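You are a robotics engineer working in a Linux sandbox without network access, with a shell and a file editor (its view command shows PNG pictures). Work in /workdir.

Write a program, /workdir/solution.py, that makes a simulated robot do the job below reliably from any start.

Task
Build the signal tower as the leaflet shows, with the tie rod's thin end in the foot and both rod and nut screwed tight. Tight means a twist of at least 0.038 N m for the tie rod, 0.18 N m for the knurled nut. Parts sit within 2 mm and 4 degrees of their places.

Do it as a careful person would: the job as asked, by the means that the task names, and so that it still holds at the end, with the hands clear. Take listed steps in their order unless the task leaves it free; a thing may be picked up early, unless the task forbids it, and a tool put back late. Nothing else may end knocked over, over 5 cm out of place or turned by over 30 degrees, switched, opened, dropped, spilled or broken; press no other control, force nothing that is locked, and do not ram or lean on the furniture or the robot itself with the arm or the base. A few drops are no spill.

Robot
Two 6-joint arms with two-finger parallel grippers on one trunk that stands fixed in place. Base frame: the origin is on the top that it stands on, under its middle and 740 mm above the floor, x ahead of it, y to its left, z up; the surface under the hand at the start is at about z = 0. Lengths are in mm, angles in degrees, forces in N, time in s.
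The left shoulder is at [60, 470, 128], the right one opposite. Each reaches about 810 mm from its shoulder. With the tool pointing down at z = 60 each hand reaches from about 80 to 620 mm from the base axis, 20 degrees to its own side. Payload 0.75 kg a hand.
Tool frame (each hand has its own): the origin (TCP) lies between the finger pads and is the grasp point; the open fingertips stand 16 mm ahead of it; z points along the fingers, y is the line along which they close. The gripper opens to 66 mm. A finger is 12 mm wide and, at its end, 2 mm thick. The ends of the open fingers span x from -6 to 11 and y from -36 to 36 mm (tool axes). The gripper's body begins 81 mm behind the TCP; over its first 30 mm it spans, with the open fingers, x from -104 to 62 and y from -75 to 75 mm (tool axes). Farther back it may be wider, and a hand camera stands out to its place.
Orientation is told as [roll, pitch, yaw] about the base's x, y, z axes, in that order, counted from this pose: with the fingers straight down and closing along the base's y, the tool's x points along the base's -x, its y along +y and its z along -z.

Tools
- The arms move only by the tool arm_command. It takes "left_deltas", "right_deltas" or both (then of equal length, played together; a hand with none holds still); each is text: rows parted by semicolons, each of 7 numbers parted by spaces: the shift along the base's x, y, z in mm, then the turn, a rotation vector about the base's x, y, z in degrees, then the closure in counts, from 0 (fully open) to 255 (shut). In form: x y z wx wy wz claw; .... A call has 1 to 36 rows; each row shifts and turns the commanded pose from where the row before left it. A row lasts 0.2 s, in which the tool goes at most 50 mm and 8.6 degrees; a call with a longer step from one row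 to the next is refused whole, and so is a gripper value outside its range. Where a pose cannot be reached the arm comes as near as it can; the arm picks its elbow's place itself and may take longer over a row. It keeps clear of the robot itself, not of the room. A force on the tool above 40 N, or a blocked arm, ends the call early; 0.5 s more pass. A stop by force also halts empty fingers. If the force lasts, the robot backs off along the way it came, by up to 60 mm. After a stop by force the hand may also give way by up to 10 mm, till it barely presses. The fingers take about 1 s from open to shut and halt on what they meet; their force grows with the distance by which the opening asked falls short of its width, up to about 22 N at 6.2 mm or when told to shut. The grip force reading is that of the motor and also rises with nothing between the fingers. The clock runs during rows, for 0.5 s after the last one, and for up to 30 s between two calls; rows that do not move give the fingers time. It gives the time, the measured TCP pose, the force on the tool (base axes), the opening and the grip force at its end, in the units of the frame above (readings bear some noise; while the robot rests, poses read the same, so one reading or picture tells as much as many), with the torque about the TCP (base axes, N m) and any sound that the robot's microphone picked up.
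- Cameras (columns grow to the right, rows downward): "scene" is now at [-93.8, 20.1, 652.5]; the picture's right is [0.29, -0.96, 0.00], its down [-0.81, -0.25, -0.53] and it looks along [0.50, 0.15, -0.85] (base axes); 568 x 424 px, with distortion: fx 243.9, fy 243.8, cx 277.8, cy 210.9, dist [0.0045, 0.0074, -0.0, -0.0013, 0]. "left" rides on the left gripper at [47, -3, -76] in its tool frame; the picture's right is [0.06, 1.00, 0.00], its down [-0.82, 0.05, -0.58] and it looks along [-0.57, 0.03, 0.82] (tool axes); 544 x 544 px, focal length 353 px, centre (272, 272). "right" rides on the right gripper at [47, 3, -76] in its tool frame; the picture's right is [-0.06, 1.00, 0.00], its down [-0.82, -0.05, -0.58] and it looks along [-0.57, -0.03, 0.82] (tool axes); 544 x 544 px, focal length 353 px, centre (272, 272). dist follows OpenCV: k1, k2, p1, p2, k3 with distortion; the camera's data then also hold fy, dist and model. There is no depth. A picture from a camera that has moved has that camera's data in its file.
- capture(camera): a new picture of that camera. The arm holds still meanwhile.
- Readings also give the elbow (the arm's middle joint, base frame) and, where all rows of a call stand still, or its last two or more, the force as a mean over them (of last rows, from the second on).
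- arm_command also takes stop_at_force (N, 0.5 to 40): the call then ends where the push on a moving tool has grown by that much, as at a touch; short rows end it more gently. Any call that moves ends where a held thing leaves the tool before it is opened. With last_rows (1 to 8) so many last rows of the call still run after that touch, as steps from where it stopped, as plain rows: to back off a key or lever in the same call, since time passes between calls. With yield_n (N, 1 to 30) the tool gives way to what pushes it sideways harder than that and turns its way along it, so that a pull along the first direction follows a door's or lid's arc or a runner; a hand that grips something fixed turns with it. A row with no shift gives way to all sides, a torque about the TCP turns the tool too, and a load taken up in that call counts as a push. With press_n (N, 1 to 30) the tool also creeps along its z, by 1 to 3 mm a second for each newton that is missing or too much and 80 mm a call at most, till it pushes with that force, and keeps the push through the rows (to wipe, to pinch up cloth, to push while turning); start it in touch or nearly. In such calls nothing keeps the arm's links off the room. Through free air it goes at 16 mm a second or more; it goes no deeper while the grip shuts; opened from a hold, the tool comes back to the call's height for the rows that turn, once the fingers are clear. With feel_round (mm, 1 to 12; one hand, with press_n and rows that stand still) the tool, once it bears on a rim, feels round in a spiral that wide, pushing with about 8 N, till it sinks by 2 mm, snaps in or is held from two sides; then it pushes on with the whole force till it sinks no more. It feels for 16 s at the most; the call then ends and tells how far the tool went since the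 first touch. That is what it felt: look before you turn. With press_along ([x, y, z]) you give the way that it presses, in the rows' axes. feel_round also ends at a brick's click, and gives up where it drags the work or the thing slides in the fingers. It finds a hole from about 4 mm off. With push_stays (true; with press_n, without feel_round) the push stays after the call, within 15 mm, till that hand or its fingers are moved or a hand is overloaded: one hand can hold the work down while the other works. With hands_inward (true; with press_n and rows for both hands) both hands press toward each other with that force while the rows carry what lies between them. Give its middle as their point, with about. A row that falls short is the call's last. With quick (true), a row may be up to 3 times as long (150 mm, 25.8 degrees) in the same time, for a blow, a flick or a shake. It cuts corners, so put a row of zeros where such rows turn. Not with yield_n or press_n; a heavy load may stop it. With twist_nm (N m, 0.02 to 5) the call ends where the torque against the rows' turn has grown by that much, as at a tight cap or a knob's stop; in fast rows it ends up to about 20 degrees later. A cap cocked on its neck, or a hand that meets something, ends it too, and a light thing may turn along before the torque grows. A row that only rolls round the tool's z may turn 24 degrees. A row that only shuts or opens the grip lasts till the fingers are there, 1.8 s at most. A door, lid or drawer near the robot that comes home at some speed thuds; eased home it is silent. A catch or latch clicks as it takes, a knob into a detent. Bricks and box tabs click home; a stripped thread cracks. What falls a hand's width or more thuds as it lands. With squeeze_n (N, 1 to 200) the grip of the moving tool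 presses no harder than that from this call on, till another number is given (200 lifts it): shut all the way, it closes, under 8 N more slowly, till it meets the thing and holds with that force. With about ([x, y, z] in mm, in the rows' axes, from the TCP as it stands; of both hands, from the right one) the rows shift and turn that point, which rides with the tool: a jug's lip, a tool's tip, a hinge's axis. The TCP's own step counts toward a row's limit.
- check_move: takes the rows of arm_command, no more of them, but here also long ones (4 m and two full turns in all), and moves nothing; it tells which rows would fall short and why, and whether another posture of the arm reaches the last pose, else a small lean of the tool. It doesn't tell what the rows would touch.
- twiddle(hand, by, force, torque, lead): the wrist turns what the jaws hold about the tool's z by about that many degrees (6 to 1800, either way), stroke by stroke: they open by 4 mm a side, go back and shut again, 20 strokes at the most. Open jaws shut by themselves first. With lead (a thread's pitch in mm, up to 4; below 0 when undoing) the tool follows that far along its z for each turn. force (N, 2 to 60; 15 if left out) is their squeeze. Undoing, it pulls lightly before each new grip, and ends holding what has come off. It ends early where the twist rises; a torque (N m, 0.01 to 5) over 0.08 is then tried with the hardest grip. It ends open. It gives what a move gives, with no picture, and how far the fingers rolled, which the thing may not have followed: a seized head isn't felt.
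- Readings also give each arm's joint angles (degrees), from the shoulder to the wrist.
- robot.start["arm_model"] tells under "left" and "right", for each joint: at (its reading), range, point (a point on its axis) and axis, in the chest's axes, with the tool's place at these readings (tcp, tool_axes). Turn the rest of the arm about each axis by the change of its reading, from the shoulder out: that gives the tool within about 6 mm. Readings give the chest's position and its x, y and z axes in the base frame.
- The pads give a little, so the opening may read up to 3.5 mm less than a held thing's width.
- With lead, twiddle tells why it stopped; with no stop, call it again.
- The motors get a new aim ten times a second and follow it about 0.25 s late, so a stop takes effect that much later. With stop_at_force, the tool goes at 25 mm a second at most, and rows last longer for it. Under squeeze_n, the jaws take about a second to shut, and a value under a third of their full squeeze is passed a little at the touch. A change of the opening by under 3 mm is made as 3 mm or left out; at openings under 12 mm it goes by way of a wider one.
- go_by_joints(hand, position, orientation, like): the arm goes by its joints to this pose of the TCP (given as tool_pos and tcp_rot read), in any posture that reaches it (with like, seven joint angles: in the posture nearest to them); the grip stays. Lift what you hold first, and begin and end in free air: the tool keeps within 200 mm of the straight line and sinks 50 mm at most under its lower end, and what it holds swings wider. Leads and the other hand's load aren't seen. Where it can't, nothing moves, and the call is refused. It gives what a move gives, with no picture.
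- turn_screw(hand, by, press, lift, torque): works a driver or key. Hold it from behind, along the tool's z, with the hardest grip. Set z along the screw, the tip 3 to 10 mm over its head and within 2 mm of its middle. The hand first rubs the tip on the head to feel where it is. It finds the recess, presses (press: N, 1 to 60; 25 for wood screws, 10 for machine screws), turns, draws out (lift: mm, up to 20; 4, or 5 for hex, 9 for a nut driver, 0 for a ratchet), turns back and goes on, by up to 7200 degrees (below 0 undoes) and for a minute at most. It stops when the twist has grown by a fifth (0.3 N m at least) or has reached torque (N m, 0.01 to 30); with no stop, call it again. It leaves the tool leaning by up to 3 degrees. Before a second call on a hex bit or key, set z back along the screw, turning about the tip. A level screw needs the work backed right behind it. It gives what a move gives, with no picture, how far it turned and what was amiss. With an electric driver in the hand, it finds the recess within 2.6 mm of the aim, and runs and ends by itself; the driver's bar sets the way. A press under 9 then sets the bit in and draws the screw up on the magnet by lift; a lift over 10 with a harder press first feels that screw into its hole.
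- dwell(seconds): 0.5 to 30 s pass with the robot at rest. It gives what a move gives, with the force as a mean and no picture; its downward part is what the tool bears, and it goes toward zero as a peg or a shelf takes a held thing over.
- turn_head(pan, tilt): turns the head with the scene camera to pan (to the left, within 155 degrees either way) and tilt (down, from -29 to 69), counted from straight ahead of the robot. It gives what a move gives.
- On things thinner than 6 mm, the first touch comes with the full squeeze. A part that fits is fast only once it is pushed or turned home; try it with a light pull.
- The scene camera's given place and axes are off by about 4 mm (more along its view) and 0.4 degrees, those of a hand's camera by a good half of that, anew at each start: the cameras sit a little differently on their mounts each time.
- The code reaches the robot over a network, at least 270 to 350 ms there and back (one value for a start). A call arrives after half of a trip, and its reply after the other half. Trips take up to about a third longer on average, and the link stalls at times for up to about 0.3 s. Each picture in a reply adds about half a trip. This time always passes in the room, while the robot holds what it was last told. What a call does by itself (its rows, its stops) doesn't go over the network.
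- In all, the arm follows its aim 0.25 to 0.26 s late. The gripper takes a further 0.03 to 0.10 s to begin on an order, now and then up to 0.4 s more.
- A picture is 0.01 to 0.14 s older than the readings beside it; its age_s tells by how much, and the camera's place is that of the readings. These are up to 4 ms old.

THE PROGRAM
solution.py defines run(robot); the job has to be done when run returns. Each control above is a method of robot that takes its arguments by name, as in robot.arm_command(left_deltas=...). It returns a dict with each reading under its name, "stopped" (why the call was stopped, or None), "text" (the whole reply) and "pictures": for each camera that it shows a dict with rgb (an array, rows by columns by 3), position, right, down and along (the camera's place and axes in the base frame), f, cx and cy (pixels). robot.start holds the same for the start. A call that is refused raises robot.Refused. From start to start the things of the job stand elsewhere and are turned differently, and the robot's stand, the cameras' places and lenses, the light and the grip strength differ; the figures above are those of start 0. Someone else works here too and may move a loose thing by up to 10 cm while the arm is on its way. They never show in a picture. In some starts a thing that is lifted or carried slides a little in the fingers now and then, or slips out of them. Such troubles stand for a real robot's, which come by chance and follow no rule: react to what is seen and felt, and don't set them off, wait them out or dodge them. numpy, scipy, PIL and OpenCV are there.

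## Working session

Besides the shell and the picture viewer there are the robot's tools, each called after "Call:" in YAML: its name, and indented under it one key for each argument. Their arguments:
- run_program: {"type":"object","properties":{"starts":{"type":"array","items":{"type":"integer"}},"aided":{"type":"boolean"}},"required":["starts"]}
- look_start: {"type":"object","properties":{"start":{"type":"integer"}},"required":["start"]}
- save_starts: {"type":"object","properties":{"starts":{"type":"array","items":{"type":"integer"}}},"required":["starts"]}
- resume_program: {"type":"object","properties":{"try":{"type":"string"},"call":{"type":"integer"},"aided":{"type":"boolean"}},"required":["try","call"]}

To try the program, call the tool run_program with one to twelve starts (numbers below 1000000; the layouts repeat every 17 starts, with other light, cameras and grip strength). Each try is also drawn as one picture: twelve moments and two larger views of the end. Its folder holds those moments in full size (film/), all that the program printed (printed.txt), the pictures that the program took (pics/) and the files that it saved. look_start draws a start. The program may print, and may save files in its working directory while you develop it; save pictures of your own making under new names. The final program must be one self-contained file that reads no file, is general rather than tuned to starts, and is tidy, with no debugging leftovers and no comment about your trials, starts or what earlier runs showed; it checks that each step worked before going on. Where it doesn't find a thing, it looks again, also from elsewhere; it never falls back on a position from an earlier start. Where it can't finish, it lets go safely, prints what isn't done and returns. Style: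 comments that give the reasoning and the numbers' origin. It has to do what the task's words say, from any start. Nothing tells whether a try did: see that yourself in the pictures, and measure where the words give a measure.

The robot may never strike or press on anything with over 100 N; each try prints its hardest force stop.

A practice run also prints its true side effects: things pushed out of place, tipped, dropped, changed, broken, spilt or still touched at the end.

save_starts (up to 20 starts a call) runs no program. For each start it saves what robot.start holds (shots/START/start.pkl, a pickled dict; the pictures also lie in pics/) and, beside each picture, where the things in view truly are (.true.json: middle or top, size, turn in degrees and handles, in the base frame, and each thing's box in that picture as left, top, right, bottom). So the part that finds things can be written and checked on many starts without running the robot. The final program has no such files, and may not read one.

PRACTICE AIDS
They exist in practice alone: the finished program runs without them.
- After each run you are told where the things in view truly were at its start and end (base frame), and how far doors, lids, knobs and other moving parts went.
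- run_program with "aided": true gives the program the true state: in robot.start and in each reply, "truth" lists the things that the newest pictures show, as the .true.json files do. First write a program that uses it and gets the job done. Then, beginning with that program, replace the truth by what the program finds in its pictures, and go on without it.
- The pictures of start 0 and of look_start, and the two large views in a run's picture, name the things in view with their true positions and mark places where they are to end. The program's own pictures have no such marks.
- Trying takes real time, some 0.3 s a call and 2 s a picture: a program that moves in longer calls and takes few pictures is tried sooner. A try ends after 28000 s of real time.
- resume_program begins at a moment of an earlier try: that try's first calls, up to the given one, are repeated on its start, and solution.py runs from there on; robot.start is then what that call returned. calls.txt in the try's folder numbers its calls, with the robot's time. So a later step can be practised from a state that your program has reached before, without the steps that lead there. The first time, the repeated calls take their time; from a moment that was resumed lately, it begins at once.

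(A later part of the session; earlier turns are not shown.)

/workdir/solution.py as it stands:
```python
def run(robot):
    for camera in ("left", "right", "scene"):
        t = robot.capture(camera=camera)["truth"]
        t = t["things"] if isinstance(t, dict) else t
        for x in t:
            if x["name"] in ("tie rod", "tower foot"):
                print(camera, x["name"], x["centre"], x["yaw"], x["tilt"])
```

Call:
resume_program:
  try: "064_start3016"
  call: 157
  aided: true

```text
start 3016: the program ran to its end; ended at 279 s after 3 calls; force stops 0; side effects: none; picture: runs/068_start3016/film.png
truly, at the start (base frame, mm): buzzer middle [131.0, -288.0, 26.0], turned -103.0 degrees; white lamp tier middle [305.0, 132.0, 26.0], turned -18.0 degrees; blue lamp tier middle [338.0, 5.0, 26.0], turned 179.0 degrees; green lamp tier middle [133.0, 320.0, 26.0], turned 135.0 degrees; orange lamp tier middle [308.0, 377.0, 17.0], turned 165.0 degrees; red lamp tier middle [145.0, 229.0, 26.0], turned 64.0 degrees; tower cover middle [180.0, -161.0, 19.0], turned 165.0 degrees; tie rod middle [366.0, -158.0, 25.0], turned 0.0 degrees; knurled nut middle [331.0, -248.0, 17.0], turned 95.0 degrees; signal tower leaflet middle [529.0, 0.0, 133.0], turned -90.0 degrees; tower kit board middle [260.0, 20.0, 13.0], turned -90.0 degrees; tower foot middle [215.0, 20.0, 36.0], turned -90.0 degrees
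truly, at the end (base frame, mm): buzzer middle [131.0, -288.0, 26.0], turned -103.0 degrees; white lamp tier middle [305.0, 132.0, 26.0], turned -18.0 degrees; blue lamp tier middle [338.0, 5.0, 26.0], turned 179.0 degrees; green lamp tier middle [133.0, 320.0, 26.0], turned 135.0 degrees; orange lamp tier middle [308.0, 377.0, 17.0], turned 165.0 degrees; red lamp tier middle [145.0, 229.0, 26.0], turned 64.0 degrees; tower cover middle [180.0, -161.0, 19.0], turned 165.0 degrees; tie rod middle [215.0, 20.0, 154.0], turned 10.0 degrees; knurled nut middle [331.0, -248.0, 17.0], turned 95.0 degrees; tower foot middle [215.0, 20.0, 36.0], turned -90.0 degrees; tower kit board middle [260.0, 20.0, 13.0], turned -90.0 degrees; signal tower leaflet middle [529.0, 0.0, 133.0], turned -90.0 degrees
left tie rod [215.0, 20.0, 154.0] 10.0 0
left tower foot [215.0, 20.0, 36.0] -90.0 0
right tie rod [215.0, 20.0, 154.0] 10.0 0
right tower foot [215.0, 20.0, 36.0] -90.0 0
scene tie rod [215.0, 20.0, 154.0] 10.0 0
scene tower foot [215.0, 20.0, 36.0] -90.0 0
```

Call:
resume_program:
  try: "064_start3016"
  call: 181
  aided: true

```text
start 3016: the program ran to its end; ended at 339 s after 3 calls; force stops 0; side effects: none; picture: runs/069_start3016/film.png
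truly, at the start (base frame, mm): buzzer middle [131.0, -288.0, 26.0], turned -103.0 degrees; white lamp tier middle [305.0, 132.0, 26.0], turned -18.0 degrees; blue lamp tier middle [338.0, 5.0, 26.0], turned 179.0 degrees; green lamp tier middle [133.0, 320.0, 26.0], turned 135.0 degrees; orange lamp tier middle [308.0, 377.0, 17.0], turned 165.0 degrees; red lamp tier middle [145.0, 229.0, 26.0], turned 64.0 degrees; tower cover middle [180.0, -161.0, 19.0], turned 165.0 degrees; tie rod middle [366.0, -158.0, 25.0], turned 0.0 degrees; knurled nut middle [331.0, -248.0, 17.0], turned 95.0 degrees; signal tower leaflet middle [529.0, 0.0, 133.0], turned -90.0 degrees; tower kit board middle [260.0, 20.0, 13.0], turned -90.0 degrees; tower foot middle [215.0, 20.0, 36.0], turned -90.0 degrees
truly, at the end (base frame, mm): buzzer middle [131.0, -288.0, 26.0], turned -103.0 degrees; white lamp tier middle [305.0, 132.0, 26.0], turned -18.0 degrees; blue lamp tier middle [338.0, 5.0, 26.0], turned 179.0 degrees; green lamp tier middle [133.0, 320.0, 26.0], turned 135.0 degrees; orange lamp tier middle [308.0, 377.0, 17.0], turned 165.0 degrees; red lamp tier middle [145.0, 229.0, 26.0], turned 64.0 degrees; tower cover middle [180.0, -161.0, 19.0], turned 165.0 degrees; tie rod middle [215.0, 20.0, 150.0], turned 32.0 degrees; knurled nut middle [331.0, -248.0, 17.0], turned 95.0 degrees; tower foot middle [215.0, 20.0, 36.0], turned -90.0 degrees; tower kit board middle [260.0, 20.0, 13.0], turned -90.0 degrees; signal tower leaflet middle [529.0, 0.0, 133.0], turned -90.0 degrees
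left tie rod [215.0, 20.0, 150.0] 32.0 0
left tower foot [215.0, 20.0, 36.0] -90.0 0
right tie rod [215.0, 20.0, 150.0] 32.0 0
right tower foot [215.0, 20.0, 36.0] -90.0 0
scene tie rod [215.0, 20.0, 150.0] 32.0 0
scene tower foot [215.0, 20.0, 36.0] -90.0 0
```

Call:
resume_program:
  try: "064_start3016"
  call: 248
  aided: true

```text
start 3016: the program ran to its end; ended at 415 s after 3 calls; force stops 0; side effects: none; picture: runs/070_start3016/film.png
truly, at the start (base frame, mm): buzzer middle [131.0, -288.0, 26.0], turned -103.0 degrees; white lamp tier middle [305.0, 132.0, 26.0], turned -18.0 degrees; blue lamp tier middle [338.0, 5.0, 26.0], turned 179.0 degrees; green lamp tier middle [133.0, 320.0, 26.0], turned 135.0 degrees; orange lamp tier middle [308.0, 377.0, 17.0], turned 165.0 degrees; red lamp tier middle [145.0, 229.0, 26.0], turned 64.0 degrees; tower cover middle [180.0, -161.0, 19.0], turned 165.0 degrees; tie rod middle [366.0, -158.0, 25.0], turned 0.0 degrees; knurled nut middle [331.0, -248.0, 17.0], turned 95.0 degrees; signal tower leaflet middle [529.0, 0.0, 133.0], turned -90.0 degrees; tower kit board middle [260.0, 20.0, 13.0], turned -90.0 degrees; tower foot middle [215.0, 20.0, 36.0], turned -90.0 degrees
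truly, at the end (base frame, mm): buzzer middle [131.0, -288.0, 26.0], turned -103.0 degrees; white lamp tier middle [305.0, 132.0, 26.0], turned -18.0 degrees; blue lamp tier middle [338.0, 5.0, 26.0], turned 179.0 degrees; green lamp tier middle [133.0, 320.0, 26.0], turned 135.0 degrees; orange lamp tier middle [308.0, 377.0, 17.0], turned 165.0 degrees; red lamp tier middle [145.0, 229.0, 26.0], turned 64.0 degrees; tower cover middle [180.0, -161.0, 19.0], turned 165.0 degrees; tie rod middle [215.0, 20.0, 150.0], turned 32.0 degrees; knurled nut middle [331.0, -248.0, 17.0], turned 95.0 degrees; tower foot middle [215.0, 20.0, 36.0], turned -90.0 degrees; tower kit board middle [260.0, 20.0, 13.0], turned -90.0 degrees; signal tower leaflet middle [529.0, 0.0, 133.0], turned -90.0 degrees
left tie rod [215.0, 20.0, 150.0] 32.0 0
left tower foot [215.0, 20.0, 36.0] -90.0 0
right tie rod [215.0, 20.0, 150.0] 32.0 0
right tower foot [215.0, 20.0, 36.0] -90.0 0
scene tie rod [215.0, 20.0, 150.0] 32.0 0
scene tower foot [215.0, 20.0, 36.0] -90.0 0
```

Call:
resume_program:
  try: "064_start3016"
  call: 173
  aided: true

```text
start 3016: the program ran to its end; ended at 323 s after 3 calls; force stops 0; side effects: none; picture: runs/071_start3016/film.png
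truly, at the start (base frame, mm): buzzer middle [131.0, -288.0, 26.0], turned -103.0 degrees; white lamp tier middle [305.0, 132.0, 26.0], turned -18.0 degrees; blue lamp tier middle [338.0, 5.0, 26.0], turned 179.0 degrees; green lamp tier middle [133.0, 320.0, 26.0], turned 135.0 degrees; orange lamp tier middle [308.0, 377.0, 17.0], turned 165.0 degrees; red lamp tier middle [145.0, 229.0, 26.0], turned 64.0 degrees; tower cover middle [180.0, -161.0, 19.0], turned 165.0 degrees; tie rod middle [366.0, -158.0, 25.0], turned 0.0 degrees; knurled nut middle [331.0, -248.0, 17.0], turned 95.0 degrees; signal tower leaflet middle [529.0, 0.0, 133.0], turned -90.0 degrees; tower kit board middle [260.0, 20.0, 13.0], turned -90.0 degrees; tower foot middle [215.0, 20.0, 36.0], turned -90.0 degrees
truly, at the end (base frame, mm): buzzer middle [131.0, -288.0, 26.0], turned -103.0 degrees; white lamp tier middle [305.0, 132.0, 26.0], turned -18.0 degrees; blue lamp tier middle [338.0, 5.0, 26.0], turned 179.0 degrees; green lamp tier middle [133.0, 320.0, 26.0], turned 135.0 degrees; orange lamp tier middle [308.0, 377.0, 17.0], turned 165.0 degrees; red lamp tier middle [145.0, 229.0, 26.0], turned 64.0 degrees; tower cover middle [180.0, -161.0, 19.0], turned 165.0 degrees; tie rod middle [215.0, 20.0, 150.0], turned -109.0 degrees; knurled nut middle [331.0, -248.0, 17.0], turned 95.0 degrees; tower foot middle [215.0, 20.0, 36.0], turned -90.0 degrees; tower kit board middle [260.0, 20.0, 13.0], turned -90.0 degrees; signal tower leaflet middle [529.0, 0.0, 133.0], turned -90.0 degrees
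left tie rod [215.0, 20.0, 150.0] -109.0 0
left tower foot [215.0, 20.0, 36.0] -90.0 0
right tie rod [215.0, 20.0, 150.0] -109.0 0
right tower foot [215.0, 20.0, 36.0] -90.0 0
scene tie rod [215.0, 20.0, 150.0] -109.0 0
scene tower foot [215.0, 20.0, 36.0] -90.0 0
```

```bash
cd /workdir && cp dev/solution_final.py solution.py && md5sum solution.py && cmp solution.py runs/064_start3017/solution.py && echo identical
```

```text
27dd72087396f16e3f24e9c88a0e9ee2  solution.py
identical
```

Call:
run_program:
  starts: [4101,4203,4305,4407,4509,4611]

```text
start 4101: the program ran to its end; ended at 984 s after 569 calls; force stops 0; side effects: none; picture: runs/072_start4101/film.png
truly, at the start (base frame, mm): buzzer middle [137.0, -294.0, 26.0], turned 81.0 degrees; white lamp tier middle [274.0, 14.0, 26.0], turned -7.0 degrees; blue lamp tier middle [215.0, -141.0, 26.0], turned 38.0 degrees; green lamp tier middle [57.0, 253.0, 22.0], turned -152.0 degrees; orange lamp tier middle [272.0, 242.0, 26.0], turned 159.0 degrees; red lamp tier middle [55.0, 133.0, 22.0], turned -98.0 degrees; tower cover middle [124.0, -198.0, 19.0], turned 15.0 degrees; tie rod middle [316.0, -208.0, 25.0], turned 0.0 degrees; knurled nut middle [201.0, -322.0, 17.0], turned 51.0 degrees
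truly, at the end (base frame, mm): buzzer middle [168.0, -35.0, 74.0], turned 175.0 degrees; white lamp tier middle [167.0, -34.0, 100.0], turned -17.0 degrees; blue lamp tier middle [167.0, -35.0, 127.0], turned 17.0 degrees; green lamp tier middle [167.0, -35.0, 154.0], turned -90.0 degrees; orange lamp tier middle [167.0, -35.0, 181.0], turned 172.0 degrees; red lamp tier middle [167.0, -34.0, 208.0], turned -30.0 degrees; tower cover middle [167.0, -34.0, 228.0], turned -62.0 degrees; tie rod middle [168.0, -34.0, 150.0], turned -173.0 degrees; knurled nut middle [168.0, -34.0, 246.0], turned -89.0 degrees
The tower is built.
The rod took a twist of 0.073 N m.
The nut took a twist of 0.250 N m.

start 4203: the program ran to its end; ended at 1021 s after 577 calls; force stops 0; side effects: none; picture: runs/072_start4203/film.png
truly, at the start (base frame, mm): buzzer middle [137.0, -294.0, 26.0], turned 81.0 degrees; white lamp tier middle [274.0, 14.0, 26.0], turned -7.0 degrees; blue lamp tier middle [215.0, -141.0, 26.0], turned 38.0 degrees; green lamp tier middle [57.0, 253.0, 22.0], turned -152.0 degrees; orange lamp tier middle [272.0, 242.0, 26.0], turned 159.0 degrees; red lamp tier middle [55.0, 133.0, 22.0], turned -98.0 degrees; tower cover middle [124.0, -198.0, 19.0], turned 15.0 degrees; tie rod middle [316.0, -208.0, 25.0], turned 0.0 degrees; knurled nut middle [201.0, -322.0, 17.0], turned 51.0 degrees
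truly, at the end (base frame, mm): buzzer middle [166.0, -31.0, 74.0], turned 31.0 degrees; white lamp tier middle [166.0, -32.0, 100.0], turned 6.0 degrees; blue lamp tier middle [166.0, -32.0, 127.0], turned 24.0 degrees; green lamp tier middle [167.0, -31.0, 154.0], turned -86.0 degrees; orange lamp tier middle [166.0, -32.0, 181.0], turned -156.0 degrees; red lamp tier middle [166.0, -31.0, 208.0], turned -32.0 degrees; tower cover middle [166.0, -31.0, 228.0], turned -29.0 degrees; tie rod middle [167.0, -32.0, 150.0], turned -169.0 degrees; knurled nut middle [167.0, -32.0, 246.0], turned -92.0 degrees
Trying again: the part slipped out of the fingers.
Trying again: the part slipped out of the fingers.
The tower is built.
The rod took a twist of 0.068 N m.
The nut took a twist of 0.249 N m.

start 4305: the program ran to its end; ended at 961 s after 520 calls; force stops 0; side effects: none; picture: runs/072_start4305/film.png
truly, at the start (base frame, mm): buzzer middle [137.0, -294.0, 26.0], turned 81.0 degrees; white lamp tier middle [274.0, 14.0, 26.0], turned -7.0 degrees; blue lamp tier middle [215.0, -141.0, 26.0], turned 38.0 degrees; green lamp tier middle [57.0, 253.0, 22.0], turned -152.0 degrees; orange lamp tier middle [272.0, 242.0, 26.0], turned 159.0 degrees; red lamp tier middle [55.0, 133.0, 22.0], turned -98.0 degrees; tower cover middle [124.0, -198.0, 19.0], turned 15.0 degrees; tie rod middle [316.0, -208.0, 25.0], turned 0.0 degrees; knurled nut middle [201.0, -322.0, 17.0], turned 51.0 degrees
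truly, at the end (base frame, mm): buzzer middle [165.0, -30.0, 74.0], turned 29.0 degrees; white lamp tier middle [165.0, -29.0, 100.0], turned -9.0 degrees; blue lamp tier middle [164.0, -30.0, 127.0], turned 16.0 degrees; green lamp tier middle [165.0, -30.0, 154.0], turned -95.0 degrees; orange lamp tier middle [165.0, -30.0, 181.0], turned 176.0 degrees; red lamp tier middle [164.0, -30.0, 208.0], turned -32.0 degrees; tower cover middle [165.0, -29.0, 228.0], turned -28.0 degrees; tie rod middle [165.0, -30.0, 150.0], turned -166.0 degrees; knurled nut middle [165.0, -30.0, 246.0], turned -99.0 degrees
The tower is built.
The rod took a twist of 0.091 N m.
The nut took a twist of 0.247 N m.

start 4407: the program ran to its end; ended at 1069 s after 626 calls; force stops 0; side effects: none; picture: runs/072_start4407/film.png
truly, at the start (base frame, mm): buzzer middle [137.0, -294.0, 26.0], turned 81.0 degrees; white lamp tier middle [274.0, 14.0, 26.0], turned -7.0 degrees; blue lamp tier middle [215.0, -141.0, 26.0], turned 38.0 degrees; green lamp tier middle [57.0, 253.0, 22.0], turned -152.0 degrees; orange lamp tier middle [272.0, 242.0, 26.0], turned 159.0 degrees; red lamp tier middle [55.0, 133.0, 22.0], turned -98.0 degrees; tower cover middle [124.0, -198.0, 19.0], turned 15.0 degrees; tie rod middle [316.0, -208.0, 25.0], turned 0.0 degrees; knurled nut middle [201.0, -322.0, 17.0], turned 51.0 degrees
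truly, at the end (base frame, mm): buzzer middle [166.0, -30.0, 74.0], turned 175.0 degrees; white lamp tier middle [165.0, -30.0, 100.0], turned -7.0 degrees; blue lamp tier middle [165.0, -31.0, 127.0], turned 17.0 degrees; green lamp tier middle [165.0, -31.0, 154.0], turned -89.0 degrees; orange lamp tier middle [166.0, -30.0, 181.0], turned -173.0 degrees; red lamp tier middle [166.0, -30.0, 208.0], turned -25.0 degrees; tower cover middle [165.0, -31.0, 228.0], turned -27.0 degrees; tie rod middle [165.0, -30.0, 150.0], turned -166.0 degrees; knurled nut middle [165.0, -30.0, 246.0], turned -82.0 degrees
The tower is built.
The rod took a twist of 0.107 N m.
The nut took a twist of 0.246 N m.

start 4509: the program ran to its end; ended at 1026 s after 569 calls; force stops 0; side effects: none; picture: runs/072_start4509/film.png
truly, at the start (base frame, mm): buzzer middle [137.0, -294.0, 26.0], turned 81.0 degrees; white lamp tier middle [274.0, 14.0, 26.0], turned -7.0 degrees; blue lamp tier middle [215.0, -141.0, 26.0], turned 38.0 degrees; green lamp tier middle [57.0, 253.0, 22.0], turned -152.0 degrees; orange lamp tier middle [272.0, 242.0, 26.0], turned 159.0 degrees; red lamp tier middle [55.0, 133.0, 22.0], turned -98.0 degrees; tower cover middle [124.0, -198.0, 19.0], turned 15.0 degrees; tie rod middle [316.0, -208.0, 25.0], turned 0.0 degrees; knurled nut middle [201.0, -322.0, 17.0], turned 51.0 degrees; signal tower leaflet middle [475.0, -30.0, 133.0], turned -90.0 degrees
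truly, at the end (base frame, mm): buzzer middle [166.0, -31.0, 74.0], turned 111.0 degrees; white lamp tier middle [166.0, -31.0, 100.0], turned -8.0 degrees; blue lamp tier middle [165.0, -31.0, 127.0], turned 16.0 degrees; green lamp tier middle [165.0, -31.0, 154.0], turned -89.0 degrees; orange lamp tier middle [165.0, -31.0, 181.0], turned 177.0 degrees; red lamp tier middle [165.0, -31.0, 208.0], turned -25.0 degrees; tower cover middle [165.0, -31.0, 228.0], turned -31.0 degrees; tie rod middle [166.0, -31.0, 150.0], turned 162.0 degrees; knurled nut middle [166.0, -31.0, 246.0], turned -79.0 degrees
Trying again: the part slipped out of the fingers.
The tower is built.
The rod took a twist of 0.113 N m.
The nut took a twist of 0.263 N m.

start 4611: the program ran to its end; ended at 960 s after 533 calls; force stops 0; side effects: none; picture: runs/072_start4611/film.png
truly, at the start (base frame, mm): buzzer middle [137.0, -294.0, 26.0], turned 81.0 degrees; white lamp tier middle [274.0, 14.0, 26.0], turned -7.0 degrees; blue lamp tier middle [215.0, -141.0, 26.0], turned 38.0 degrees; green lamp tier middle [57.0, 253.0, 22.0], turned -152.0 degrees; orange lamp tier middle [272.0, 242.0, 26.0], turned 159.0 degrees; red lamp tier middle [55.0, 133.0, 22.0], turned -98.0 degrees; tower cover middle [124.0, -198.0, 19.0], turned 15.0 degrees; tie rod middle [316.0, -208.0, 25.0], turned 0.0 degrees; knurled nut middle [201.0, -322.0, 17.0], turned 51.0 degrees; signal tower leaflet middle [475.0, -30.0, 133.0], turned -90.0 degrees
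truly, at the end (base frame, mm): buzzer middle [165.0, -31.0, 74.0], turned 178.0 degrees; white lamp tier middle [165.0, -31.0, 100.0], turned -12.0 degrees; blue lamp tier middle [164.0, -31.0, 127.0], turned 16.0 degrees; green lamp tier middle [165.0, -31.0, 154.0], turned -90.0 degrees; orange lamp tier middle [165.0, -31.0, 181.0], turned 177.0 degrees; red lamp tier middle [164.0, -30.0, 208.0], turned -26.0 degrees; tower cover middle [165.0, -30.0, 228.0], turned -28.0 degrees; tie rod middle [165.0, -31.0, 150.0], turned -165.0 degrees; knurled nut middle [165.0, -31.0, 246.0], turned -68.0 degrees
The tower is built.
The rod took a twist of 0.071 N m.
The nut took a twist of 0.251 N m.
```

View /workdir/runs/072_start4101/film.png

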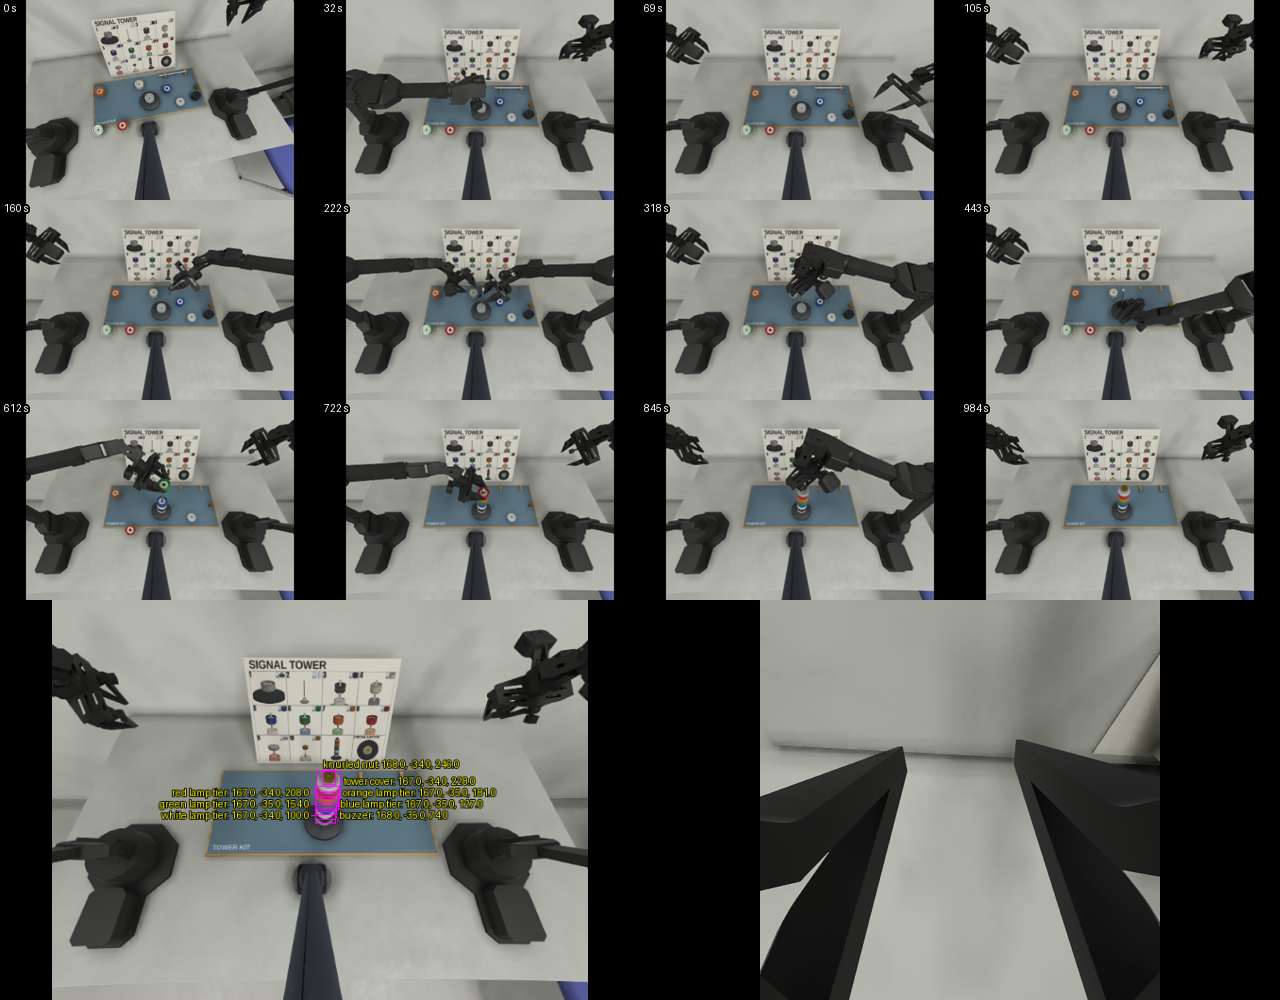

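```bash
cd /workdir && md5sum solution.py && for d in runs/063_* runs/064_* runs/072_*; do echo "$(basename $d): slips $(grep -c slipped $d/printed.txt) other $(grep 'Trying' $d/printed.txt | grep -vc slipped) $(grep -c 'tower is built' $d/printed.txt) $(grep -o '[0-9]\.[0-9]*' $d/printed.txt | tr '\n' ' ')"; done; grep -n "open(\|pickle\|truth\|trace(\|# dev" solution.py | head
```

```text
27dd72087396f16e3f24e9c88a0e9ee2  solution.py
063_start3001: slips 0 other 0 1 0.086 0.264 
063_start3002: slips 0 other 0 1 0.082 0.263 
063_start3003: slips 0 other 3 1 0.091 0.248 
063_start3004: slips 0 other 0 1 0.071 0.257 
063_start3005: slips 0 other 0 1 0.098 0.241 
063_start3006: slips 0 other 0 1 0.103 0.246 
063_start3007: slips 0 other 0 1 0.060 0.250 
063_start3008: slips 0 other 0 1 0.100 0.245 
064_start3009: slips 1 other 0 1 0.060 0.251 
064_start3010: slips 3 other 0 1 0.047 0.235 
064_start3011: slips 0 other 0 1 0.087 0.261 
064_start3012: slips 0 other 0 1 0.084 0.248 
064_start3013: slips 0 other 1 1 0.082 0.278 
064_start3014: slips 3 other 5 1 0.083 0.245 
064_start3015: slips 0 other 0 1 0.081 0.249 
064_start3016: slips 1 other 0 1 0.055 0.221 
064_start3017: slips 0 other 0 1 0.048 0.250 
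072_start4101: slips 0 other 0 1 0.073 0.250 
072_start4203: slips 2 other 0 1 0.068 0.249 
072_start4305: slips 0 other 0 1 0.091 0.247 
072_start4407: slips 0 other 0 1 0.107 0.246 
072_start4509: slips 1 other 0 1 0.113 0.263 
072_start4611: slips 0 other 0 1 0.071 0.251 
638:    doubt = np.sqrt(np.trace(covariance[3:, 3:])) * 4.5 + np.sqrt(np.trace(covariance[:3, :3]))      # mm on the board
```

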